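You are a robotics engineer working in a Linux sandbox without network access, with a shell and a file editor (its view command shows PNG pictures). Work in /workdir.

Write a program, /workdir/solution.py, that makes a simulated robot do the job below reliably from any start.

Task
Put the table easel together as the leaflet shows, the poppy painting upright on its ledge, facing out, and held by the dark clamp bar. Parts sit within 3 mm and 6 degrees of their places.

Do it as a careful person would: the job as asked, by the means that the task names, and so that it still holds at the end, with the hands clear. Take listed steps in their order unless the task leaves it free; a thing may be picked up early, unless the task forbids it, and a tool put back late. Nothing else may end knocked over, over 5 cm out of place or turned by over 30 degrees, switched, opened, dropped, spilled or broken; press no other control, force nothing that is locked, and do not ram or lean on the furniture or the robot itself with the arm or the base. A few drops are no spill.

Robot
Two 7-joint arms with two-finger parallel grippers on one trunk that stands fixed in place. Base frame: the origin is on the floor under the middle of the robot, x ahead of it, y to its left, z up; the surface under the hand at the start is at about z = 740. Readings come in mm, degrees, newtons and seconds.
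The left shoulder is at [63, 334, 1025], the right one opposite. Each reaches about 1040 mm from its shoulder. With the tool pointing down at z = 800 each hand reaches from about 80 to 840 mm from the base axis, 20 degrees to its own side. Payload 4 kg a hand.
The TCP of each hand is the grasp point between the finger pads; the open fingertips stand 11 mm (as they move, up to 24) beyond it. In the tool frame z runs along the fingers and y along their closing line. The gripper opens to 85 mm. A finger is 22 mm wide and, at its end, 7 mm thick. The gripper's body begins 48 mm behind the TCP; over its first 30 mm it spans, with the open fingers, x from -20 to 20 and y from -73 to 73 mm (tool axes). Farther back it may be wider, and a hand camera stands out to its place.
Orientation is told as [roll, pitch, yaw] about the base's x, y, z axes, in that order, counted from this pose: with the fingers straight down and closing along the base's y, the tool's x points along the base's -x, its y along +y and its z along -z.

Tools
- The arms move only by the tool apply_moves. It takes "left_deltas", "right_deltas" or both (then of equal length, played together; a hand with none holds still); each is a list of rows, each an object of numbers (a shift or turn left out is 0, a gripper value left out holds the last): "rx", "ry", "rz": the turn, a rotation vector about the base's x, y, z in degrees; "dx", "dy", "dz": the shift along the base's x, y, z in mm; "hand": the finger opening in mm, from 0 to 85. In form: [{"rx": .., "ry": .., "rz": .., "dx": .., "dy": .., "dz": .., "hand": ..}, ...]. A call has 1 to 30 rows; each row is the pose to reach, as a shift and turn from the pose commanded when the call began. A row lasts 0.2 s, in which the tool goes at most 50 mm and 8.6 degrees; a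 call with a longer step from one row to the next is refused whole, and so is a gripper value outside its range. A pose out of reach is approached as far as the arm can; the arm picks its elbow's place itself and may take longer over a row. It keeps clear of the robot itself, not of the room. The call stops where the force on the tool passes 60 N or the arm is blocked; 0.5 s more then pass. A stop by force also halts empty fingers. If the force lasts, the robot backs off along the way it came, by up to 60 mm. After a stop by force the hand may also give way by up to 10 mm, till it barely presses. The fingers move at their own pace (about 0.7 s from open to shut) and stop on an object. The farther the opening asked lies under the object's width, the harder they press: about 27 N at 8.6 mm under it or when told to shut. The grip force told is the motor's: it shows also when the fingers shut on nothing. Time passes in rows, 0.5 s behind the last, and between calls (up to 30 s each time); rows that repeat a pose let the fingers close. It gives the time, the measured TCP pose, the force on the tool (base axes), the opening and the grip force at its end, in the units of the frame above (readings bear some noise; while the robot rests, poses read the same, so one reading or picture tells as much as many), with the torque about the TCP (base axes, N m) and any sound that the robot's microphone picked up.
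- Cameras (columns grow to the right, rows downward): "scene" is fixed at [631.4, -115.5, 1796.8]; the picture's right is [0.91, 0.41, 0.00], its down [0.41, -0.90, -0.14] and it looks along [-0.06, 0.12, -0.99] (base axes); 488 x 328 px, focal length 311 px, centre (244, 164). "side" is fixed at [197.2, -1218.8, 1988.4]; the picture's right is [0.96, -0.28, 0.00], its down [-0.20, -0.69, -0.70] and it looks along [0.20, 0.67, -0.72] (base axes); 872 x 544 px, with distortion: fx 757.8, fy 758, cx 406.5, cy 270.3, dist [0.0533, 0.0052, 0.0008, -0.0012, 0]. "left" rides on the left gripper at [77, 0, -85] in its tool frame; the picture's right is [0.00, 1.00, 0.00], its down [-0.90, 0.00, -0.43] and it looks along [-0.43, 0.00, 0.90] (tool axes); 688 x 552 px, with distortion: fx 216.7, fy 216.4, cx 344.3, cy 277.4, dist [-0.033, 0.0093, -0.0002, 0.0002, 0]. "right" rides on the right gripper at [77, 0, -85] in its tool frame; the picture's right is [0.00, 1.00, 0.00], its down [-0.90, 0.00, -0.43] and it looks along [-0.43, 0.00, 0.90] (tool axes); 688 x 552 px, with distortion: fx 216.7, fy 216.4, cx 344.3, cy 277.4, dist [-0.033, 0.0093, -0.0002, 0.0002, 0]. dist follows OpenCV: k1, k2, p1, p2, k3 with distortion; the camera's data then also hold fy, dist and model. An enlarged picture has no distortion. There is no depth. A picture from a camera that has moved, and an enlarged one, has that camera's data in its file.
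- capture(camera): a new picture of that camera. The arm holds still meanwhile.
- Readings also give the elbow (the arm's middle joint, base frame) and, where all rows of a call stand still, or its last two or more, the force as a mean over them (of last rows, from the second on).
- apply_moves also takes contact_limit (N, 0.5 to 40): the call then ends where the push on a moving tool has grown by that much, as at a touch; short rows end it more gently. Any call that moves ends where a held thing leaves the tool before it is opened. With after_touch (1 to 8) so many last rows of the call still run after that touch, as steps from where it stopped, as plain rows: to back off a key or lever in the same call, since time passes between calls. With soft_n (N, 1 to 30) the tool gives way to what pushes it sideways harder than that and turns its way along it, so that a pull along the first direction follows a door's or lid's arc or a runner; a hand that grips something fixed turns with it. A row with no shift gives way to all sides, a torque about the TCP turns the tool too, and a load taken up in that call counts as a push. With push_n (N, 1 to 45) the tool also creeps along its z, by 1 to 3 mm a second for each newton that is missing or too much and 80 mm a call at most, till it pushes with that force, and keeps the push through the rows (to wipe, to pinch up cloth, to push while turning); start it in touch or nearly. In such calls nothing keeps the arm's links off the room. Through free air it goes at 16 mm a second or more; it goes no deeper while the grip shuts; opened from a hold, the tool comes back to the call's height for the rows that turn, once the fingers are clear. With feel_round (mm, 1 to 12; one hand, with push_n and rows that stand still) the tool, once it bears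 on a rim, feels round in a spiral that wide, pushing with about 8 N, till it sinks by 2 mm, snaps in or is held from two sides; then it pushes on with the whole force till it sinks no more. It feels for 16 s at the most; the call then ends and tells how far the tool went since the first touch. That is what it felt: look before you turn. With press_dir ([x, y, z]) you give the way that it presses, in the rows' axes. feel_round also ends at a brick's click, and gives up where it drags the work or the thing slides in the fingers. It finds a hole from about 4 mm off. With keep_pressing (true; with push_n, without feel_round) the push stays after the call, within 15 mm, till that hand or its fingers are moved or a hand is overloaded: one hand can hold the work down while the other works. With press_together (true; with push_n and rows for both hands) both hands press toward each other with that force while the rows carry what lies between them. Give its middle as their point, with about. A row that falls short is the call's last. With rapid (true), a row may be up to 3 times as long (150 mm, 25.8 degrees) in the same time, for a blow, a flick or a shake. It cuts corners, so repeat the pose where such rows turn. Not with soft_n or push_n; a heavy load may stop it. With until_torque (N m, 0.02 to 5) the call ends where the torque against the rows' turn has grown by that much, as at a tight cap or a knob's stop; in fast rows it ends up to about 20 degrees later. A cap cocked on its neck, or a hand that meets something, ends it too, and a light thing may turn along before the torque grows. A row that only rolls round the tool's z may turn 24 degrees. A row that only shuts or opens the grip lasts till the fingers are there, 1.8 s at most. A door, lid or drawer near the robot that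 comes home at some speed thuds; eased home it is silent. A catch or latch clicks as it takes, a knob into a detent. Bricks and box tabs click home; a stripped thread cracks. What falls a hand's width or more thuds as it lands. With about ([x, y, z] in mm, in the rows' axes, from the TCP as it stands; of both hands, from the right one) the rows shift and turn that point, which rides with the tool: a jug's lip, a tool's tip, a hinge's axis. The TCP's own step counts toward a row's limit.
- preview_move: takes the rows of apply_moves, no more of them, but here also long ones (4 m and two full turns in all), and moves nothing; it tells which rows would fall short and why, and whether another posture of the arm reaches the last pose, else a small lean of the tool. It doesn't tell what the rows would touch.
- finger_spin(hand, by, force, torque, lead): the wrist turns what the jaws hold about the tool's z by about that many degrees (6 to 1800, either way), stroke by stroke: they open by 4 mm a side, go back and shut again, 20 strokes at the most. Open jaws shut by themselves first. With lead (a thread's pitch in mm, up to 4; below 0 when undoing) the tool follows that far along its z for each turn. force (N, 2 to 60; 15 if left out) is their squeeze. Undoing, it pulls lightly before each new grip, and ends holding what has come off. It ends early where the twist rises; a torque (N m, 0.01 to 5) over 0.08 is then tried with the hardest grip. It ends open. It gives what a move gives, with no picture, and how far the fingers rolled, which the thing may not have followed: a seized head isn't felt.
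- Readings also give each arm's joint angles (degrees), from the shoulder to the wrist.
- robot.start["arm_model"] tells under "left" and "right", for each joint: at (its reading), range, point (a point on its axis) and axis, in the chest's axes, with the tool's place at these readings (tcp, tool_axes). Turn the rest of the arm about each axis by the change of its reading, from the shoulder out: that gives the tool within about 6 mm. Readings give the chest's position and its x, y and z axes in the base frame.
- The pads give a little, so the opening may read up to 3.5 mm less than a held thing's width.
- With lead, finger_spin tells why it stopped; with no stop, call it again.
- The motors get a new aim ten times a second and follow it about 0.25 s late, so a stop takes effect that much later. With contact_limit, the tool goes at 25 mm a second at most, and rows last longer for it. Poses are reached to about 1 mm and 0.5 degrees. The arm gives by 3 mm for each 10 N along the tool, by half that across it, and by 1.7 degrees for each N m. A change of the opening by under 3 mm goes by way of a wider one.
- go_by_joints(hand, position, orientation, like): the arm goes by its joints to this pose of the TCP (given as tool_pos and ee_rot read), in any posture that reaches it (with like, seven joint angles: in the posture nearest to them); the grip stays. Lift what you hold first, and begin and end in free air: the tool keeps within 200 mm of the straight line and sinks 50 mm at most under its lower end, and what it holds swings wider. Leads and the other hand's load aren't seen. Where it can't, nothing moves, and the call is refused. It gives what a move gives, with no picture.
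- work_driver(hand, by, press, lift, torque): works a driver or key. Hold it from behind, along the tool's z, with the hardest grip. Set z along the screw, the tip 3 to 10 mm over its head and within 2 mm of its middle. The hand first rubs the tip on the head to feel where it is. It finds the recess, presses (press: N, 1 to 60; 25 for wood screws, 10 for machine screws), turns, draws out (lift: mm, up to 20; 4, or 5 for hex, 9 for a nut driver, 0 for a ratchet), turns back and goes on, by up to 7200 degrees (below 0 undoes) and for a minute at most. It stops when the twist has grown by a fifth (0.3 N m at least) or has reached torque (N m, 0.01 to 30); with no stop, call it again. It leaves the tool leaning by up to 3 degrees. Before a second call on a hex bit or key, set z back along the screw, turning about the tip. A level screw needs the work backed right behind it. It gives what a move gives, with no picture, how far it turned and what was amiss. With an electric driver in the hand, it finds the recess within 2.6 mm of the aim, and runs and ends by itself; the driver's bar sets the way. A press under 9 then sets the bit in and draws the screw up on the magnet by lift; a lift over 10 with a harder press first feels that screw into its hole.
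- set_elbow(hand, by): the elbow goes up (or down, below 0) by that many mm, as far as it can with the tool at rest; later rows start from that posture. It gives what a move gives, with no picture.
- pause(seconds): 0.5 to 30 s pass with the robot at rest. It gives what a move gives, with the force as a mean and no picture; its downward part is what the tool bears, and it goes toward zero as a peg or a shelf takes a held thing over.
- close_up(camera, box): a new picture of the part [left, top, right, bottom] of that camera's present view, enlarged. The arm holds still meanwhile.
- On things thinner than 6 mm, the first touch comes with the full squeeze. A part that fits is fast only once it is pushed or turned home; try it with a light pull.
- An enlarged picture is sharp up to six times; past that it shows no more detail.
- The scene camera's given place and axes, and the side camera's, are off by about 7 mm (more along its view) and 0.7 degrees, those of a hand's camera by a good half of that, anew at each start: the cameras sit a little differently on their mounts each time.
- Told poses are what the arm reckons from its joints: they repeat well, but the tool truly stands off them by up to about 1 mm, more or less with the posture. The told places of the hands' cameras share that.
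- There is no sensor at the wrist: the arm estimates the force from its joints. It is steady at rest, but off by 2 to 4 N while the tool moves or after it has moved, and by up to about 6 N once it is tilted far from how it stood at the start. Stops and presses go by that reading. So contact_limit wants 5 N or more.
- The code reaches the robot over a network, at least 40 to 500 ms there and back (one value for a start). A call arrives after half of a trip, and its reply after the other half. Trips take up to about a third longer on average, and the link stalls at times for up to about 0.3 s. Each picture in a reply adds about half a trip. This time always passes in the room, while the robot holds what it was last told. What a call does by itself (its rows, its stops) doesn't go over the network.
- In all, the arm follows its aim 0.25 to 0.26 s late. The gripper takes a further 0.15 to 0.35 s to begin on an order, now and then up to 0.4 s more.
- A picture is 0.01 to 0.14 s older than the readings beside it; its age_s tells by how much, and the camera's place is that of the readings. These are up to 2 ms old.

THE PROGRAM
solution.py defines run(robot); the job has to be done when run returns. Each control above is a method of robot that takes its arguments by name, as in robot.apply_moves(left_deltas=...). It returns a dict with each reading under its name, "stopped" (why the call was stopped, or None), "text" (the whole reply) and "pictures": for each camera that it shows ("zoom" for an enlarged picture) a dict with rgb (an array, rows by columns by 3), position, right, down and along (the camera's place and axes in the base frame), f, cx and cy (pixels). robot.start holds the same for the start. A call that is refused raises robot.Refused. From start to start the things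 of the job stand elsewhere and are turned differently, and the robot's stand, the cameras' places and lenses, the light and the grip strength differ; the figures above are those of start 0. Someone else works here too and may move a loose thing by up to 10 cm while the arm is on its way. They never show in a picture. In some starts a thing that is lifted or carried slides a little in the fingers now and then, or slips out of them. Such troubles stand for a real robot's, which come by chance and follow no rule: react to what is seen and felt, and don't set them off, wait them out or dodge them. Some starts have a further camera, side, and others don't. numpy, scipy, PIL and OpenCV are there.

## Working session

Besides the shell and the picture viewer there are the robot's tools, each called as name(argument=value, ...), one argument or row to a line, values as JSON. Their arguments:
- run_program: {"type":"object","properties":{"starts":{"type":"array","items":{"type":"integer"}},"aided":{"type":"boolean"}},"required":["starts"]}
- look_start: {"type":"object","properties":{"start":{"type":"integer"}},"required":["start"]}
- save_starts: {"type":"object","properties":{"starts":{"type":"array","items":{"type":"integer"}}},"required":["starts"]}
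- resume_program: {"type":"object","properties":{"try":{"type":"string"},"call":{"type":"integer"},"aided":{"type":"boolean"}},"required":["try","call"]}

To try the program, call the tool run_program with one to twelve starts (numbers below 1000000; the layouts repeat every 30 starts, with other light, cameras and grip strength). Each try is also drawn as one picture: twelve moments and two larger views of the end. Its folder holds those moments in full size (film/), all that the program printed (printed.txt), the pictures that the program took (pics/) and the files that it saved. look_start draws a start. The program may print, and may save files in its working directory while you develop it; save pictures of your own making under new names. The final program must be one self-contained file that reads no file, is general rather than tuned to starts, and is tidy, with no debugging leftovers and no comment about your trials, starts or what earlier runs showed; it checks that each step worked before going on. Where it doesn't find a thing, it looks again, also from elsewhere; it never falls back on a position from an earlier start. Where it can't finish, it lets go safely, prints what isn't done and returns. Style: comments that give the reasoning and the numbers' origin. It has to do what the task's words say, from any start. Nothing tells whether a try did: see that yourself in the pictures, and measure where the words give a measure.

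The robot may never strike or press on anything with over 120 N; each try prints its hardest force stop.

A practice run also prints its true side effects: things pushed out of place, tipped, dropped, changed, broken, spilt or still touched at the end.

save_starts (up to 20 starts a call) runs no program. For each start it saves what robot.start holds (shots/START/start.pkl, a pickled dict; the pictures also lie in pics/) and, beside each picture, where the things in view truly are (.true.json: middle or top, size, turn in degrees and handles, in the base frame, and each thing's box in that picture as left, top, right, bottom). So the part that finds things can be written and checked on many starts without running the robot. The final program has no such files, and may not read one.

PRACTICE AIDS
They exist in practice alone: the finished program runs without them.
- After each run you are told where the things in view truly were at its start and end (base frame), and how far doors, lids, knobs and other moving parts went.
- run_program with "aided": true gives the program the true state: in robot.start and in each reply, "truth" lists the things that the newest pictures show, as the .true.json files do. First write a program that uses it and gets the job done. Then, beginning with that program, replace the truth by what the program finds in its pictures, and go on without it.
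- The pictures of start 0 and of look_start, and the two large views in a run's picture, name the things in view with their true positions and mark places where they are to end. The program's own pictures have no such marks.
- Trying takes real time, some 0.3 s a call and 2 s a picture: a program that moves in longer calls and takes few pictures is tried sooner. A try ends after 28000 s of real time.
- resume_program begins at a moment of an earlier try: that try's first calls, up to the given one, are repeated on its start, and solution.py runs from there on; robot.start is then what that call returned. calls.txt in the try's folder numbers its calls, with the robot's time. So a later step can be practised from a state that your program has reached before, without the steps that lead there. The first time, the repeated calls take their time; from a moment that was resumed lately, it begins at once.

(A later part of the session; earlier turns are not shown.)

```bash
cd /workdir && cat src/a_geom.py src/b_shapes.py src/e_hand.py
```

```text
"""Puts the table easel together in the leaflet's order: posts, pegs, ledge, painting, clamp bar, top rail.

The joints have a few tenths of a mm of play, while a camera's told place is off by several mm. So the
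hand cameras are first calibrated on the easel's base, and each held part is measured in the same pictures
as its joint. Parts are found by fitting their shapes to the edges in the pictures. They go in by feel,
as the base stands loose, and each is looked at once it is let go. After a setback (a slip, a part that
was moved, a catch) the program finds out anew how things stand and goes on from there.
"""

import collections
import contextlib
import functools
import itertools

import cv2
import numpy as np
from scipy.spatial import ConvexHull
from scipy.spatial.transform import Rotation
from scipy.stats import qmc

# ---------------------------------------------------------------------------
# Poses: 4x4 matrices in mm; angles in degrees
# ---------------------------------------------------------------------------


def unit(v):
    v = np.asarray(v, float)
    return v / np.maximum(np.linalg.norm(v, axis=-1, keepdims=True), 1e-12)


def pose(axes=np.eye(3), at=(0, 0, 0)):
    T = np.eye(4)
    T[:3, :3], T[:3, 3] = axes, at
    return T


def shift(x=0.0, y=0.0, z=0.0):
    return pose(at=(x, y, z))


def turn(x=0.0, y=0.0, z=0.0):
    """The turn by a rotation vector."""
    return pose(Rotation.from_rotvec([x, y, z], degrees=True).as_matrix())


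def inv(T):
    return pose(T[:3, :3].T, -T[:3, :3].T @ T[:3, 3])


def apply(T, points):
    return np.asarray(points, float) @ T[:3, :3].T + T[:3, 3]


def rotvec(R):
    return Rotation.from_matrix(R).as_rotvec(degrees=True)


def gap(A, B):
    """Shift and rotation vector (base axes) that lead from pose A to pose B."""
    return np.r_[B[:3, 3] - A[:3, 3], rotvec(B[:3, :3] @ A[:3, :3].T)]


def apart(A, B):
    """Distance and angle between two poses."""
    g = gap(A, B)
    return np.linalg.norm(g[:3]), np.linalg.norm(g[3:])


def moved(A, g):
    """The inverse of gap()."""
    return pose(turn(*g[3:])[:3, :3] @ A[:3, :3], A[:3, 3] + g[:3])


def between(A, B, mm, degrees):
    """Poses from A (left out) to B, in equal steps no longer than given."""
    dist, angle = apart(A, B)
    n = int(max(1, np.ceil(dist / mm), np.ceil(angle / degrees)))
    g = gap(A, B)
    return [moved(A, g * i / n) for i in range(1, n + 1)]


def through(poses, mm, degrees):
    return [T for A, B in zip(poses, poses[1:]) for T in between(A, B, mm, degrees)]


def onto(a, b):
    """The rotation vector that turns direction a onto direction b."""
    axis = np.cross(a, b)
    return unit(axis) * np.degrees(np.arctan2(np.linalg.norm(axis), a @ b))


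X, Y, Z = np.eye(3)
DOWN = pose(np.diag([-1.0, 1.0, -1.0]))  # the tool at roll = pitch = yaw = 0


# ---------------------------------------------------------------------------
# Shapes: unions of convex solids, for fitting pictures and for keeping clear
# ---------------------------------------------------------------------------

# The hand camera on its mount as told (tool frame; its x right, y down, z ahead).
MOUNT = shift(77, 0, -84.6) @ turn(y=-25.46) @ turn(z=90)


def box(x0, x1, y0, y1, z0, z1):
    return np.array(list(itertools.product((x0, x1), (y0, y1), (z0, z1))), float)


def prism(outline, y0, y1):
    """An (x, z) outline drawn out along y."""
    return np.array([(x, y, z) for x, z in outline for y in (y0, y1)], float)


def circle(radius, x=0.0, z=0.0, sides=16):
    return [(x + radius * np.cos(a), z + radius * np.sin(a)) for a in np.arange(sides) * 2 * np.pi / sides]


class Shape:
    """Solids (each given by its corners), and the rims of holes: (corners, outward normal of the face)."""

    def __init__(self, solids, rims=(), spacing=2.5, rounding=0.0):
        self.solids, self.rims, self.planes = solids, rims, []
        self.corners = np.vstack(solids)
        self.middle = (self.corners.min(0) + self.corners.max(0)) / 2
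        self.radius = np.linalg.norm(self.corners - self.middle, axis=1).max()
        edges = []  # two ends, the normals of the two faces, the solid's number, the edge's radius
        for k, (corners, radius) in enumerate(zip(solids, np.broadcast_to(rounding, len(solids)))):
            planes = np.unique(ConvexHull(corners).equations.round(5) + 0.0, axis=0)
            self.planes.append(planes)
            on = np.abs(corners @ planes[:, :3].T + planes[:, 3]) < 0.02
            for i, j in zip(*np.nonzero(np.triu(on.T.astype(int) @ on == 2, 1))):
                edges.append((*corners[on[:, i] & on[:, j]], planes[i, :3], planes[j, :3], k, radius))
        for corners, normal in rims:
            for a, b in zip(corners, np.roll(corners, 1, 0)):
                edges.append((a, b, normal, unit(corners.mean(0) - (a + b) / 2), -1, 0.0))
        rows = []
        for number, (a, b, n1, n2, k, radius) in enumerate(edges):
            count = max(1, round(np.linalg.norm(b - a) / (spacing if k >= 0 else 1.5)))
            t = (np.arange(count)[:, None] + 0.5) / count
            rows.append(np.c_[a + t * (b - a), np.tile(np.r_[unit(b - a), n1, n2, k, radius, number], (count, 1))])
        rows = np.vstack(rows)
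        self.cloud = rows[:, :3]
        # Where two solids meet there is no edge to be seen.
        for k, planes in enumerate(self.planes):
            inside = (rows[:, :3] @ planes[:, :3].T + planes[:, 3]).max(1) < 0.05
            rows = rows[~inside | (rows[:, 12] == k) | (rows[:, 12] < 0)]
        self.points, self.tangents, self.normal1, self.normal2 = (rows[:, i:i + 3] for i in (0, 3, 6, 9))
        self.is_rim, self.rounding, self.edge = rows[:, 12] < 0, rows[:, 13], rows[:, 14].astype(int)

    def distance(self, points):
        """How far points lie outside (a lower bound; below 0 inside)."""
        return np.min([(planes[:, :3] @ points.T + planes[:, 3:]).max(0) for planes in self.planes], 0)

    def hides(self, points, eye, grown=0.0):
        """Which points it hides from the eye."""
        hidden = np.zeros(len(points), bool)
        for planes in self.planes:
            at_eye = (planes[:, :3] @ eye + planes[:, 3] - grown)[:, None]
            if at_eye.max() < 0:  # the camera's own housing
                continue
            at_point = planes[:, :3] @ points.T + planes[:, 3:] - grown
            slope = at_eye - at_point
            cut = -at_point / np.where(np.abs(slope) < 1e-9, 1e-9, slope)
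            enter = np.where(slope <= -1e-9, cut, 0).max(0).clip(0, None)
            leave = np.where(slope > -1e-9, cut, 1).min(0).clip(None, 1)
            hidden |= enter < leave
        return hidden


def clearance(a, A, b, B, far=30.0):
    """The room between shape a at pose A and shape b at pose B; no more than far."""
    room = far
    for one, other, T in ((a, b, inv(B) @ A), (b, a, inv(A) @ B)):
        low, high = other.corners.min(0) - far, other.corners.max(0) + far
        corners = apply(T, one.corners)
        if (corners.max(0) < low).any() or (corners.min(0) > high).any():
            return far
        points = apply(T, one.cloud)
        points = points[((points > low) & (points < high)).all(1)]
        if len(points):
            room = min(room, other.distance(points).min())
    return room


def mortises(half_x, half_y, *faces):
    """The rims of the two rectangular holes for the posts, on faces given as (z, +1 or -1)."""
    return [(np.array([(i * half_x, y + j * half_y, z) for i, j in ((-1, -1), (1, -1), (1, 1), (-1, 1))]),
             np.array([0.0, 0.0, way])) for y in (-POST_Y, POST_Y) for z, way in faces]


# The kit, as measured in calibrated close-ups. Each part's axes are those of the finished easel:
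# x to its back, y to the robot's left, z up. The bars have their origin under the middle between
# their two holes, a post in its foot, a peg where head and shaft meet.
POST_Y = 60.0
HOLE_Z = 62.0  # a post's peg hole, above its foot
BASE = Shape([box(-20, 20, -90, 90, 0, 38), box(-75, 75, 90, 112, 0, 26), box(-75, 75, -112, -90, 0, 26)],
             mortises(10.3, 7.3, (38, 1)), rounding=[0.5, 2, 2])
POST = Shape([prism([(-10, 0), (10, 0), (10, 225), (6, 240), (-6, 240), (-10, 225)], -7, 7),
              prism([(-6, 240), (6, 240), (6, 251), (2.5, 258), (-2.5, 258), (-6, 251)], -4, 4)],
             [(prism(circle(3.3, z=HOLE_Z), 7 * way, 0)[::2], np.array([0.0, way, 0.0])) for way in (-1, 1)],
             rounding=0.8)
PEG = Shape([np.vstack([prism(circle(7), 0, 16.5), prism(circle(5.5), 18, 0)[::2]]),
             np.vstack([prism(circle(3), -16.7, 0), prism(circle(1.8), -18, 0)[::2]])], spacing=1.2)
LEDGE = Shape([box(-47, 16, -105, 105, 0, 14), box(-28, 16, -80, 80, 14, 28),
               prism([(-47, 14), (-42, 14), (-42, 21), (-44, 25), (-47, 25)], -105, 105)],
              mortises(10.6, 7.6, (28, 1), (0, -1)), rounding=0.5)
CLAMP = Shape([box(-28, 16, -85, 85, 0, 22), box(-28, -24, -30, 30, -7, 0)],
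              mortises(10.7, 7.7, (22, 1), (0, -1)), rounding=0.5)
RAIL = Shape([box(-12, 12, -80, 80, 0, 14)], mortises(6.5, 4.5, (14, 1), (0, -1)), rounding=0.5)
PAINTING = Shape([box(-5, 5, -90, 90, 0, 120)])
# The drawing board, from the middle of its top: the plate, four battens, the painting's stand, the pegs' cradles.
BOARD = Shape([box(-150, 150, -400, 400, -8, 0)]
              + [box(-125, end, y - 5, y + 5, 0, 8) for y, end in ((320, 100), (190, 100), (-190, -15), (-310, -15))]
              + [box(x, x + 7, -300, -180, 0, 14) for x in (32.5, 50.5)]
              + [box(x, x + 3, y, y + 16, 0, 3) for x in (-114, -99) for y in (-68, 52)], spacing=5)
# Only to keep clear of, also from the board's top: the table, and the room behind the board in which
# the leaflet leans back (265 mm high, at 54 degrees).
TABLE = Shape([box(-400, 700, -800, 800, -60, -8)], spacing=200)
LEAFLET = Shape([prism([(160, -8), (352, 257), (480, -8)], -360, 360)], spacing=15)


def fingertip(opening):
    """How far the fingertips stand beyond the TCP: they swing on 57 mm links, from 11 mm when open."""
    return np.sqrt(57.15 ** 2 - (opening / 2 - 4.9) ** 2) - 33


@functools.lru_cache(None)
def hand_shape(opening):
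    """The gripper with its camera and wrist (tool frame): as told, and as pictures of it show."""
    y, tip = opening / 2, fingertip(opening)
    knuckle = (57 + 0.13 * opening, -61 - 0.2 * opening)

    def link(outline, width):  # a (y, z) outline drawn out along x
        return prism(outline, -width / 2, width / 2)[:, [1, 0, 2]]

    finger = [box(-11, 11, y, y + 7, tip - 38, tip), box(-8, 8, y + 7, y + 12, tip - 40, tip - 7),
              link([(y + 2, tip - 38), (y + 14, tip - 38), (y + 32, tip - 48), knuckle,
                    (knuckle[0] - 3, knuckle[1] - 8), (30, -86)], 28),
              link([(y + 2, tip - 52), (y + 14, tip - 58), (20, -84), (6, -78)], 39)]
    # The wrist widens in this model, to leave more room where it swings wider.
    wrist = np.array([(x, y, z) for radius, z in ((41, -95), (62, -340)) for x, y in circle(radius, sides=8)])
    camera = apply(MOUNT, box(-20, 20, -15, 15, -25, 4))
    palm = link([(-16, -48), (16, -48), (38, -76), (38, -95), (-38, -95), (-38, -76)], 32)
    fittings = [box(30, 75, -46, 46, -165, -126), box(30, 75, -8, 8, -126, -98), box(-56, -30, -16, 16, -124, -84)]
    return Shape(finger + [solid * (1, -1, 1) for solid in finger] + [palm, wrist, camera] + fittings, spacing=5)


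# ---------------------------------------------------------------------------
# One arm: moves in absolute poses, its fingers and its camera
# ---------------------------------------------------------------------------


class Setback(Exception):
    """A step didn't work out; it may be tried again."""


class Impasse(Exception):
    """There is no use in trying on."""


class Hand:
    def __init__(self, robot, readings, name):
        self.robot, self.readings, self.name = robot, readings, name
        self.side = 1 if name == "left" else -1
        chest = pose(np.array(readings["chest axes"]).T, readings["chest position"])
        self.chain = Chain(readings["arm_model"][name], chest)
        self.lens = readings["pictures"][name]
        self.mount = MOUNT
        self.aim = self.at  # the commanded pose, from which a call's rows count
        self.trail = []  # the way by which it last travelled
        self.load = None  # the part in the fingers
        self.hold = None  # its pose in the tool frame
        self.width = None  # what the fingers shut to on it

    def reading(self, key):
        return np.array(self.readings[f"{self.name}_{key}"], float)

    @property
    def at(self):
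        axes = Rotation.from_euler("xyz", self.reading("ee_rot"), degrees=True).as_matrix()
        return pose(axes, self.reading("tool_pos")) @ DOWN

    @property
    def opening(self):
        return float(self.reading("opening"))

    @property
    def shape(self):
        return hand_shape(int(np.clip(round(self.opening), 0, 85)))

    @property
    def joints(self):
        return self.reading("joint angles")[None]

    @property
    def pads(self):
        """The tool's pose, moved to where the fingertips bear on a part."""
        return self.at @ shift(z=fingertip(self.opening) - 5)

    def has_lost_load(self):
        return self.load is not None and self.opening < self.width - 4  # the pads give by up to 3.5 mm

    def note(self, reply):
        self.readings.update(reply)
        if self.load:
            self.load.pose = self.at @ self.hold

    def movers(self):
        return [(self.shape, np.eye(4))] + ([(self.load.shape, self.hold)] if self.load else [])

    def rows(self, poses, opening=None):
        rows, before = [], np.zeros(3)
        for T in poses:
            row = gap(self.aim, T)
            # Past half a turn the rotation vector has to go on growing, not flip.
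            row[3:] = before = min(row[3:], row[3:] - 360 * unit(row[3:]), key=lambda r: np.linalg.norm(r - before))
            rows.append(dict(zip(("dx", "dy", "dz", "rx", "ry", "rz"), row.tolist())))
            if opening is not None:
                rows[-1]["hand"] = float(opening)
        return {f"{self.name}_deltas": rows}

    def reaches(self, path):
        """Asks the robot, which also knows where its trunk and its other arm are."""
        turns = [B for A, B in zip(path, path[1:]) if sum(apart(A, B)) > 0.1] + path[-1:]
        return "fall short" not in self.robot.preview_move(**self.rows(turns[:30]))["text"]

    def play(self, poses, opening=None, **options):
        """Runs through the poses, one a row if that isn't too long. Gives why it was stopped, or None."""
        poses = through([self.aim] + poses, 48, 8.3)  # a row may be 50 mm and 8.6 degrees long, a call 30 rows
        for first in range(0, len(poses), 30):
            batch = poses[first:first + 30]
            reply = self.robot.apply_moves(**self.rows(batch, opening), **options)
            self.note(reply)
            self.aim = self.at if reply["stopped"] else batch[-1]
            if self.has_lost_load():
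                raise Setback("it slipped out of the fingers")
            if reply["stopped"]:
                return reply["stopped"]
        return None

    def move(self, path, opening=None, pace=1.0):
        """Through free air along the path, easing off and in so that the arm is at rest afterwards."""
        dense = [self.aim] + through([self.aim] + path, 4.6 * pace, 0.8 * pace)  # tenths of a row
        last, marks = len(dense) - 1, [0]
        while marks[-1] < last:
            marks.append(marks[-1] + max(1, min(10, marks[-1] + 3, (last - marks[-1] + 1) // 2)))
        stopped = self.play([dense[i] for i in marks[1:] + [last]], opening)
        dist, angle = apart(self.at, path[-1])
        # 12 N is twice what the force reading may be off by.
        if stopped or dist > 8 or angle > 3 or np.linalg.norm(self.reading("contact_force")) > 12 and dist > 1.5:
            self.play([self.at] * 2)  # so as not to bear on whatever is in the way
            self.aim = self.at
            raise Setback(f"the {self.name} arm fell short")
        if dist > 1.5 or angle > 1:  # poses are reached better than this: a sudden stop has put the aim off
            self.aim = self.at
            self.play(path[-1:] * 2)

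    def feel(self, goal, newtons, step=5.0):
        """Goes slowly until the push has grown by so much. Gives why it was stopped, or None."""
        return self.play(between(self.aim, goal, step, 1.0) + [goal], contact_limit=newtons)

    def feel_to(self, goal):
        """Gives whether it got there. The force reading alone may stop it, so it sets off up to three times."""
        for _ in range(3):
            if not self.feel(goal, 10):
                break
        return apart(self.at, goal)[0] < 2.5  # held up by 10 N, the arm would be 3 mm short

    def press(self, direction, newtons):
        """Pushes with up to that force, then eases off. Against a stop the arm yields 0.6 mm a newton."""
        if not self.feel(shift(*(0.7 * newtons * direction)) @ self.aim, max(5, newtons), 2.0):
            self.play([shift(*(gap(self.aim, self.at)[:3] @ direction * direction)) @ self.aim])

    def grip(self, opening):
        self.play([self.aim] * 3, opening)

    def change_posture(self, goal, angles):
        orientation = Rotation.from_matrix((goal @ DOWN)[:3, :3]).as_euler("xyz", degrees=True)
        try:
            self.note(self.robot.go_by_joints(hand=self.name, position=goal[:3, 3].tolist(),
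                                              orientation=orientation.tolist(), like=angles.tolist()))
        except self.robot.Refused:
            return False
        self.aim = self.at
        return True

    def picture(self, points):
        """An enlarged picture that frames the points, six times at most: past that it shows no more."""
        local = apply(inv(self.at @ self.mount), points)
        flat = np.clip(local[:, :2] / np.maximum(local[:, 2:], 1), -1.7, 1.7)
        k1, k2 = self.lens.get("dist", (0, 0))[:2]
        r2 = (flat ** 2).sum(1, keepdims=True)
        size = np.array(self.lens["rgb"].shape[1::-1])
        pixels = flat * (1 + k1 * r2 + k2 * r2 ** 2) * self.lens["f"] + (self.lens["cx"], self.lens["cy"])
        low, high = np.clip(pixels.min(0), 0, size), np.clip(pixels.max(0), 0, size)
        half = size / 2 * np.clip(((high - low) / size).max(), 1 / 6, 0.9)
        middle = np.clip((low + high) / 2, half, size - half)
        frame = np.r_[middle - half, middle + half].round().astype(int).tolist()
        return self.robot.close_up(camera=self.name, box=frame)["pictures"]["zoom"]


def viewpoint(eye, azimuth, elevation, roll):
    """The tool pose that has the camera at eye and points down from that azimuth and elevation.

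    With no roll the camera is on the hand's underside, or on the azimuth's side of an upright hand.
    """
    return shift(*eye) @ turn(z=azimuth - 180) @ turn(y=elevation - 90) @ DOWN @ turn(z=roll) @ shift(*-MOUNT[:3, 3])
```

```bash
cd /workdir && cat src/f_bench.py src/g_survey.py
```

```text
# ---------------------------------------------------------------------------
# The bench: what lies where, and how a hand gets about without touching it
# ---------------------------------------------------------------------------


class Part:
    def __init__(self, name, shape):
        self.name, self.shape = name, shape
        self.pose = None  # None while it isn't known
        self.place = None  # its pose on the base, once it has been seen home in the easel
        self.origin = None  # the pose from which it was last picked up
        self.asides = 0  # how often it has been set down for another grasp: each time it goes farther

    @property
    def fitted(self):
        return self.place is not None


def swing(A, B, long_way=False):
    """Poses from A to B: the tool's axis tilts the short way while the tool spins about it."""
    tilt = onto(A[:3, 2], B[:3, 2])
    spin = rotvec((turn(*tilt) @ A)[:3, :3].T @ B[:3, :3])[2]
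    spin -= 360 * np.sign(spin) * long_way
    n = int(1 + max(abs(spin), np.linalg.norm(tilt)) / 25)
    return [moved(A, np.r_[B[:3, 3] - A[:3, 3], tilt] * t) @ turn(z=spin * t) for t in np.arange(n + 1) / n]


def room(movers, T, obstacles, far=30.0):
    """How far things that ride with a tool at T (each a shape and its pose in the tool frame) are from obstacles."""
    return min(clearance(shape, T @ hold, *thing, far) for shape, hold in movers for thing in obstacles)


def levelled(T, z):
    """Upright at that height, with the same yaw."""
    return shift(*T[:2, 3], z) @ turn(z=np.degrees(np.arctan2(-T[0, 1], T[1, 1])))


def facing_robot(T):
    """For a shape that is alike from both sides: with its x away from the robot."""
    return T @ turn(z=180 * (T[0, 0] < 0))


class Bench:
    def __init__(self, robot):
        self.robot = robot
        readings = dict(robot.start)
        self.hands = [Hand(robot, readings, "right"), Hand(robot, readings, "left")]
        self.board, self.base = Part("drawing board", BOARD), Part("base", BASE)
        self.posts = [Part("post", POST), Part("post", POST)]
        self.pegs = [Part("peg", PEG), Part("peg", PEG)]
        self.ledge, self.painting = Part("ledge", LEDGE), Part("painting", PAINTING)
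        self.clamp, self.rail = Part("clamp bar", CLAMP), Part("top rail", RAIL)
        # Large parts come first: once they are known, their edges can't be taken for a smaller one's.
        self.parts = [self.board, self.base, self.ledge, *self.posts, self.painting, self.clamp, self.rail, *self.pegs]
        self.board.pose = shift(500, 0, 740)  # until it is seen: on the table, mid-way in the arms' reach
        self.steps = leaflet_steps(self)
        self.focus = None  # where a part was last lost
        self.leaflet_back = 0.0  # how much of the leaflet's room is known to be free

    def lose(self, part):
        self.focus, part.pose = apply(part.pose, part.shape.middle), None
        self.settle()

    def settle(self):
        """The base stands level on the board, and what is fitted goes with it."""
        if self.base.pose is not None:
            self.base.pose = levelled(facing_robot(self.base.pose), self.board.pose[2, 3])
        for part in self.parts:
            if part.fitted:
                part.pose = None if self.base.pose is None else self.base.pose @ part.place

    def over_board(self, points):
        return (np.abs(apply(inv(self.board.pose), points)[..., :2]) < BOARD.corners[:, :2].max(0)).all(-1)

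    def floor(self, points):
        """The height of the board, or beside it of the table, under those points."""
        return self.board.pose[2, 3] - np.where(self.over_board(points), 0, 8)

    def other(self, hand):
        return self.hands[hand is self.hands[0]]

    def things(self, without=()):
        """Shape and pose of all known parts, held ones too."""
        return [(part.shape, part.pose) for part in self.parts if part.pose is not None and part not in without]

    def obstacles(self, hand, without=()):
        other = self.other(hand)
        return self.things([hand.load, *without]) + [(other.shape, other.at), (TABLE, self.board.pose),
                                                     (LEAFLET, self.board.pose @ shift(x=self.leaflet_back))]

    def route(self, hand, movers, start, goal, obstacles, long_way):
        """The lowest way from start to goal that leaves 25 mm of room, or as much as its ends have."""
        lowest = min(start[2, 3], goal[2, 3])
        if self.focus is not None and any(part.pose is None for part in self.parts):
            lowest = max(lowest, self.board.pose[2, 3] + 300)  # over whatever got lost, wherever it is
        leaving, arriving = (min(25, room(movers, T, obstacles) - 2) for T in (start, goal))
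        if arriving < -2:
            return None
        highest = max(lowest, self.board.pose[2, 3] + 460)  # the easel's 262 mm, and a load hanging over it
        for level in np.arange(lowest, highest + 1, 35):
            across = swing(hand.chain.raised(start, level), hand.chain.raised(goal, level), long_way)
            legs = ((across, 25), ([start, across[0]], min(8, leaving)), ([across[-1], goal], min(8, arriving)))
            if all(room(movers, T, obstacles) >= wanted for leg, wanted in legs for T in through(leg, 20, 6)):
                return [start] + across + [goal]
        return None

    def go_by_rows(self, hand, paths, opening, limit):
        """Goes to the beginning of the easiest path with a strain under the limit. Gives its number, or None."""
        joints, options = hand.joints, []
        for (k, path), long_way in itertools.product(enumerate(paths), (False, True)):
            way = swing(hand.at, path[0], long_way)
            strain = hand.chain.follow(joints, way + path)[0]
            if strain < limit:
                options.append((strain + 0.4 * len(way) + 0.3 * k, k, long_way))
        for _, k, long_way in sorted(options)[:8]:
            way = self.route(hand, hand.movers(), hand.at, paths[k][0], self.obstacles(hand), long_way)
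            if way and hand.chain.follow(joints, way + paths[k])[0] < 1.5 * limit and hand.reaches(way + paths[k]):
                hand.trail = []
                hand.move(way[1:], opening, 0.6 if hand.load else 1.0)
                hand.trail = way
                return k
        return None

    def travel(self, hand, paths, opening=None):
        """Goes to the beginning of one of the paths (best first) that the arm can follow. Gives its number, or None.

        If none suits the arm's present posture, it takes up another where it parks, far from everything.
        """
        k = self.go_by_rows(hand, paths, opening, EASY)
        if k is not None:
            return k
        options = []
        for k, path in enumerate(paths[:12]):
            start = min(self.parking(hand), key=lambda T: apart(T, path[0])[1])
            options += [(strain + 0.3 * k, start, posture)
                        for posture, strain in zip(*hand.chain.postures(swing(start, path[0]) + path))
                        if strain < 1.5 * EASY]
        for _, start, posture in sorted(options, key=lambda option: option[0])[:3]:
            log('posture change', hand.name, _, posture)  #DEV
            self.park(hand)
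            if hand.change_posture(start, posture):
                k = self.go_by_rows(hand, paths, opening, 2 * EASY)
                if k is not None:
                    return k
        return self.go_by_rows(hand, paths, opening, 2 * EASY) if hand.load else None

    def parking(self, hand):
        """Upright poses in front of the hand's own shoulder, well above the finished easel."""
        spot = hand.chain.points[1] * (1, 1, 0) + (380, 70 * hand.side, self.board.pose[2, 3] + 340)
        return [shift(*spot) @ turn(z=-yaw * hand.side) @ DOWN for yaw in (135, 90, 180, 45, 225, 0, 270, 315)]

    def park(self, hand):
        spots = self.parking(hand)
        while apart(hand.at, spots[0])[0] > 20 and self.go_by_rows(hand, [[T] for T in spots], None, np.inf) is None:
            back, hand.trail = hand.trail[::-1], []
            if not back or min(room(hand.movers(), T, self.obstacles(hand)) for T in through(back, 20, 6)) < 3:
                raise Setback(f"the {hand.name} arm finds no way back")
            hand.move(back, pace=0.6)
        if hand.opening < 80 and not hand.load:
            hand.grip(85)
        if wound_up(hand.joints)[0]:
            for posture in hand.chain.postures(spots[:1])[0][:3]:
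                if hand.change_posture(spots[0], posture):
                    break

    def face(self, hand, target, directions, distance, rolls=(180, 90, -90, 0), spread=10):
        """Brings the camera to that distance from the target, in one of the directions (azimuth, elevation).

        It then sees spread degrees around the target at least.
        """
        obstacles, other = self.obstacles(hand), self.other(hand)
        # The lens is wide: the hand may stand more upright than the line of sight, most so when side-on.
        steeper = {180: 20 - spread, 90: 48 - spread, -90: 48 - spread, 0: 10}
        goals = []
        for (azimuth, elevation), roll in itertools.product(directions, rolls):
            eye = apply(shift(*target) @ turn(z=azimuth) @ turn(y=-elevation), (distance, 0, 0))
            T = viewpoint(eye, azimuth, min(90, elevation + steeper[roll]), roll)
            if room(hand.movers(), T, obstacles) > 25 and clearance(hand.shape, T, other.shape, other.at, 70) > 60:
                goals.append([T])
        return self.travel(hand, goals) is not None

    def view(self, hand, points, margin=0.0):
        """An enlarged picture of the points and of margin mm around them."""
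        points = (np.reshape(points, (-1, 1, 3)) + margin * np.vstack([np.eye(3), -np.eye(3)])).reshape(-1, 3)
        return View(hand.picture(points), hand, [(each.shape, each.at) for each in self.hands])


# ---------------------------------------------------------------------------
# Finding things
# ---------------------------------------------------------------------------

LEVEL = [0.1, 0.1]  # doubt in roll and pitch for what stands on the table
LARGE_SQUARE, SMALL_SQUARE = 240, 130  # mm from a searched square's middle to its sides

# The sides on which a part may rest, the usual one first.
ON_SIDE, ON_END = [turn(y=90), turn(y=-90)], [turn(x=-90), turn(x=90)]
STANCES = {BASE: [np.eye(4)], POST: [ON_END[0], ON_SIDE[0]], PEG: [np.eye(4), ON_END[0]],
           LEDGE: [np.eye(4), *ON_SIDE, turn(x=180), *ON_END], CLAMP: [np.eye(4), *ON_SIDE, turn(x=180), *ON_END],
           RAIL: [np.eye(4), ON_SIDE[0], ON_END[0]],
           PAINTING: [np.eye(4), ON_SIDE[0], turn(y=65), turn(x=20) @ ON_SIDE[0], turn(y=30), ON_END[0]]}


def doubt(T, shift_mm, tilt, yaw):
    """Deviations in a part's own axes, from those about the level and the upright axes."""
    return np.r_[[shift_mm] * 3, np.where(np.abs(T[2, :3]) > 0.7, yaw, tilt)]


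class Survey(Bench):
    def spot_base(self, views, area):
        """Roughly, with the cameras as told. Gives whether the base is in the views."""
        sightings = [fit([view], [Guess(BASE, T, [15, 15, 8, *LEVEL, 5], BASE.middle)], [], 8)[0]
                     for view in views for T in likely_poses([view], BASE, np.eye(4), area, [], 4)]
        best = best_of(seen for seen in sightings if seen.support > SEEN and seen.samples > 150)
        log('base', [(round(float(s.support), 2), int(s.samples)) for s in sightings], best and best.pose[:3, 3])  #DEV
        if best:
            self.base.pose = facing_robot(best.pose)
        return best is not None

    def find_base(self, views):
        """In the views at hand, else from other places high above the table."""
        area = apply(shift(z=self.board.pose[2, 3]), box(200, 800, -300, 300, 0, 0))  # where both hands reach
        if self.spot_base(views, area):
            return
        for x, hand in itertools.product((450, 600), self.hands):
            self.park(self.other(hand))
            self.face(hand, np.array([x, 0, area[0, 2]]), [(90 * hand.side, 75)], 450)
            if self.spot_base([self.view(hand, area)], area):
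                return
        raise Impasse("the easel's base isn't to be seen")

    def calibrate(self, hand, earlier):
        """Views of the base with the hand turned and leaning in different ways tell how its camera sits.

        Gives those views, or none if they don't agree, as when the base was moved meanwhile.
        """
        self.park(self.other(hand))
        views, outer = [], 90 * hand.side
        # From 270 mm the hand stays clear of the board, and a mm still spans more than a pixel.
        for azimuth, elevation, roll in ((outer, 40, 0), (180, 50, 180), (-outer, 50, 180), (0, 85, 0)):
            middle = apply(self.base.pose, BASE.middle)
            sights = [(azimuth, min(90, elevation + more)) for more in (0, 15, 30)]
            if self.face(hand, middle, sights[:2], 270, [roll]) or self.face(hand, middle, sights[2:], 270, [roll]):
                views.append(self.view(hand, apply(self.base.pose, BASE.corners), 50))
        # Each view is first brought onto the base by itself: in the joint fit it might catch the wrong edges.
        rough = Guess(BASE, self.base.pose, [10, 10, 10, 1, 1, 3], BASE.middle)
        for view, seen in [(view, locate([view], rough, [])) for view in views]:
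            view.jitter = gap(view.camera, rough.pose @ inv(seen.pose) @ view.camera)
            view.place()
        guesses, hands = [rough._replace(doubt=[10, 10, 10, *LEVEL, 3])], self.hands[:1 + bool(earlier)]
        self.base.pose = fit(earlier + views, guesses, [], 4, hands)[0].pose
        guesses = [Guess(BASE, self.base.pose, [0.1] * 6, BASE.middle)]
        DEV.show('calib')  #DEV
        supports = [fit([view], guesses, [], 1)[0].support for view in earlier + views]
        log('calib', hand.name, gap(MOUNT, hand.mount), self.base.pose[:3, 3], np.array(supports))  #DEV
        return views if len(views) > 2 and min(supports) > SEEN else []

    def look_down(self, spot, half, sights):
        """Two views from above of the square that reaches half mm around a spot of the board, and its corners."""
        hand = self.hands[int(spot[1] > 0)]
        hand = self.other(hand) if hand.load else hand
        self.park(self.other(hand))
        middle = self.board.pose @ shift(*spot)
        views = []
        for azimuth, elevation in sights:
            self.face(hand, middle[:3, 3], [(azimuth, elevation), (azimuth, elevation + 8)], 400, [90, -90])
            views.append(self.view(hand, apply(middle, box(-half, half, -0.8 * half, 0.8 * half, 0, 0))))
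        return views, apply(middle, box(-half, half, -half, half, 0, 0))

    def align_board(self, views):
        guess = Guess(BOARD, self.board.pose, [15, 15, 0.01, 0.01, 0.01, 3], BOARD.middle)
        seen = fit(views, [guess], self.things([self.board]), 16)[0]
        log('board', seen.pose[:3, 3], round(seen.support, 2), seen.samples)  #DEV
        if seen.support > SEEN:
            self.board.pose = seen.pose

    def review(self, views, parts):
        """Brings the loose parts in the views up to date. Gives whether one isn't borne out, and so is missing."""
        for part in parts:
            if not part.fitted and all(hand.load is not part for hand in self.hands):
                guess = Guess(part.shape, part.pose, doubt(part.pose, 1, 1, 2), part.shape.middle)
                seen = locate(views, guess, self.things([part]))
                DEV.compare(part, seen, 'review')  #DEV
                if seen.samples > 100:
                    part.pose = seen.pose if seen.support > SEEN else None
        self.settle()
        return any(part.pose is None for part in parts)

    def sunk(self, shape, T):
        """How deep a part at T would reach into the board or the table.

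        The table may end 30 mm before the board, so the front half of a slanting part may hang lower there.
        """
        x = apply(inv(self.board.pose) @ T, shape.cloud)[:, 0]
        points = apply(T, shape.cloud[x > min(BOARD.corners[:, 0].min() - 30, x.mean())])
        return (self.floor(points) - points[:, 2]).max()

    def at_rest(self, shape, T):
        """Mends what views from above tell poorly: a part doesn't sink in, and one that is all but level is level."""
        middle = shift(*apply(T, shape.middle))
        level = middle @ turn(*onto(T[:3, :3] @ upper_axis(T), Z)) @ inv(middle) @ T
        if np.abs(apply(level, shape.corners) - apply(T, shape.corners))[:, 2].max() < 3:  # on a batten it is 4 mm
            T = level
        return shift(z=max(0, self.sunk(shape, T))) @ T

    def sightings(self, part, stance, views, area):
        """Where the views show the part resting on that side. Among so many poses, chance ones reach 0.8."""
        known, centre = self.things([part]), shift(*part.shape.middle)
        for T in likely_poses(views, part.shape, stance, area, known, 4):
            part.pose = T
            self.settle()  # what is fitted on the base hides some of it
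            guess, others = Guess(part.shape, T, doubt(T, 8, 10, 6), part.shape.middle), self.things([part])
            seen = fit(views, [guess], others, 8)[0]
            if seen.support > 0.55:
                seen = locate(views, guess._replace(pose=seen.pose, doubt=guess.doubt / 2), others)
                T = self.at_rest(part.shape, seen.pose)
                rests = fit(views, [guess._replace(pose=T, doubt=doubt(T, 0.5, 0.7, 2))], others, 2)[0]
                # Any corner of a sheet bears out half a part: what lies out of frame counts against it.
                points = apply(rests.pose, part.shape.points)
                framed = np.mean([view.contains(*view.project(points)) for view in views])
                log('   framed', round(framed, 2), round((seen.support + rests.support) / 2, 2))  #DEV
                seen = rests._replace(support=(seen.support + rests.support) / 2 - (1 - framed) / 4)
            # It has to rest on something without reaching into it, and be neither its twin nor part of the leaflet.
            room = min(-self.sunk(part.shape, seen.pose), *(clearance(part.shape, seen.pose, *each) for each in known))
            twin = any(shape is part.shape and apart(P @ centre, seen.pose @ centre)[0] < 10 for shape, P in known)
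            middle = apply(inv(self.board.pose) @ seen.pose, part.shape.middle)
            printed = middle[2] > 25 and middle[0] > LEAFLET.corners[:, 0].min()
            log('   cand', part.name, apply(seen.pose, part.shape.middle), round(seen.support, 2), seen.samples, round(room, 1))  #DEV
            if seen.support > 0.8 and seen.samples > 100 and abs(room) < 4 and not twin and not printed:
                yield seen

    def search(self, part, looks):
        """Looks for the part on one side after another. Each of two views leads in turn: in one it may be hidden."""
        best = None
        for stance, order in itertools.product(STANCES[part.shape], (1, -1)):
            seen = best_of(seen for views, area in looks for seen in self.sightings(part, stance, views[::order], area))
            if seen and (not best or seen.support > best.support + 0.03):
                best = seen
            if best and best.support > 0.87:
                break
        part.pose = best and best.pose
        self.settle()
        DEV.compare(part, best, 'found')  #DEV

    def missing(self, half):
        """The parts to look for in squares of that size: a peg shows well enough only in the small ones."""
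        return [part for part in self.parts
                if part.pose is None and not part.fitted and (part.shape is PEG) == (half == SMALL_SQUARE)]

    def look_over(self, spots, half, sights):
        looks = [self.look_down(spot, half, sights) for spot in spots]
        views = [view for pair, _ in looks for view in pair]
        known = [part for part in self.parts[1:] if part.pose is not None]
        self.align_board(views)
        for part in self.missing(half):  # first, as it may cover a known one
            self.search(part, looks)
        if self.review(views, known):
            for part in self.missing(half):
                self.search(part, looks)
        DEV.scene(views, self)  #DEV

    def find_missing(self, near=None, sights=((180, 78), (0, 78))):
        """Looks over stretch after stretch, first around the point given, until all parts are known."""
        # The board's two halves; the pegs' cradles; all of the board and what lies beside it.
        rounds = [([(-20, -220), (-20, 220)], LARGE_SQUARE), ([(-100, 0)], SMALL_SQUARE),
                  ([(0, -400), (0, 0), (0, 400)], LARGE_SQUARE)]
        grid = [(x, y) for x in (-100, 100) for y in (-300, -100, 100, 300)]
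        if near is not None:
            near = apply(inv(self.board.pose), near)[:2]
            rounds = [([near], LARGE_SQUARE), ([near], SMALL_SQUARE)] + rounds
            grid.sort(key=lambda spot: np.linalg.norm(spot - near))
        for k, (spots, half) in enumerate(rounds + [([spot], SMALL_SQUARE) for spot in grid]):
            if k == 0 or self.missing(half):
                self.look_over(spots, half, sights)
        # Of two like parts, the left one goes to the left.
        for left, right in (self.posts, self.pegs):
            if not left.fitted and all(hand.load is None for hand in self.hands) and right.pose is not None:
                if left.pose is None or left.pose[1, 3] < right.pose[1, 3]:
                    left.pose, right.pose = right.pose, left.pose

    def survey(self):
        blockers = [(hand.shape, hand.at) for hand in self.hands]
        self.find_base([View(hand.lens, hand, blockers) for hand in self.hands])
        self.board.pose = self.base.pose  # the base is set out in the board's middle
        for _ in range(3):
            views = self.calibrate(self.hands[0], [])
            if views and self.calibrate(self.hands[1], views):
                break
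            for hand in self.hands:
                hand.mount = MOUNT
            self.find_base([])
        else:
            raise Impasse("the views of the base don't agree")
        self.board.pose = levelled(self.board.pose, self.base.pose[2, 3])
        self.find_missing()
```

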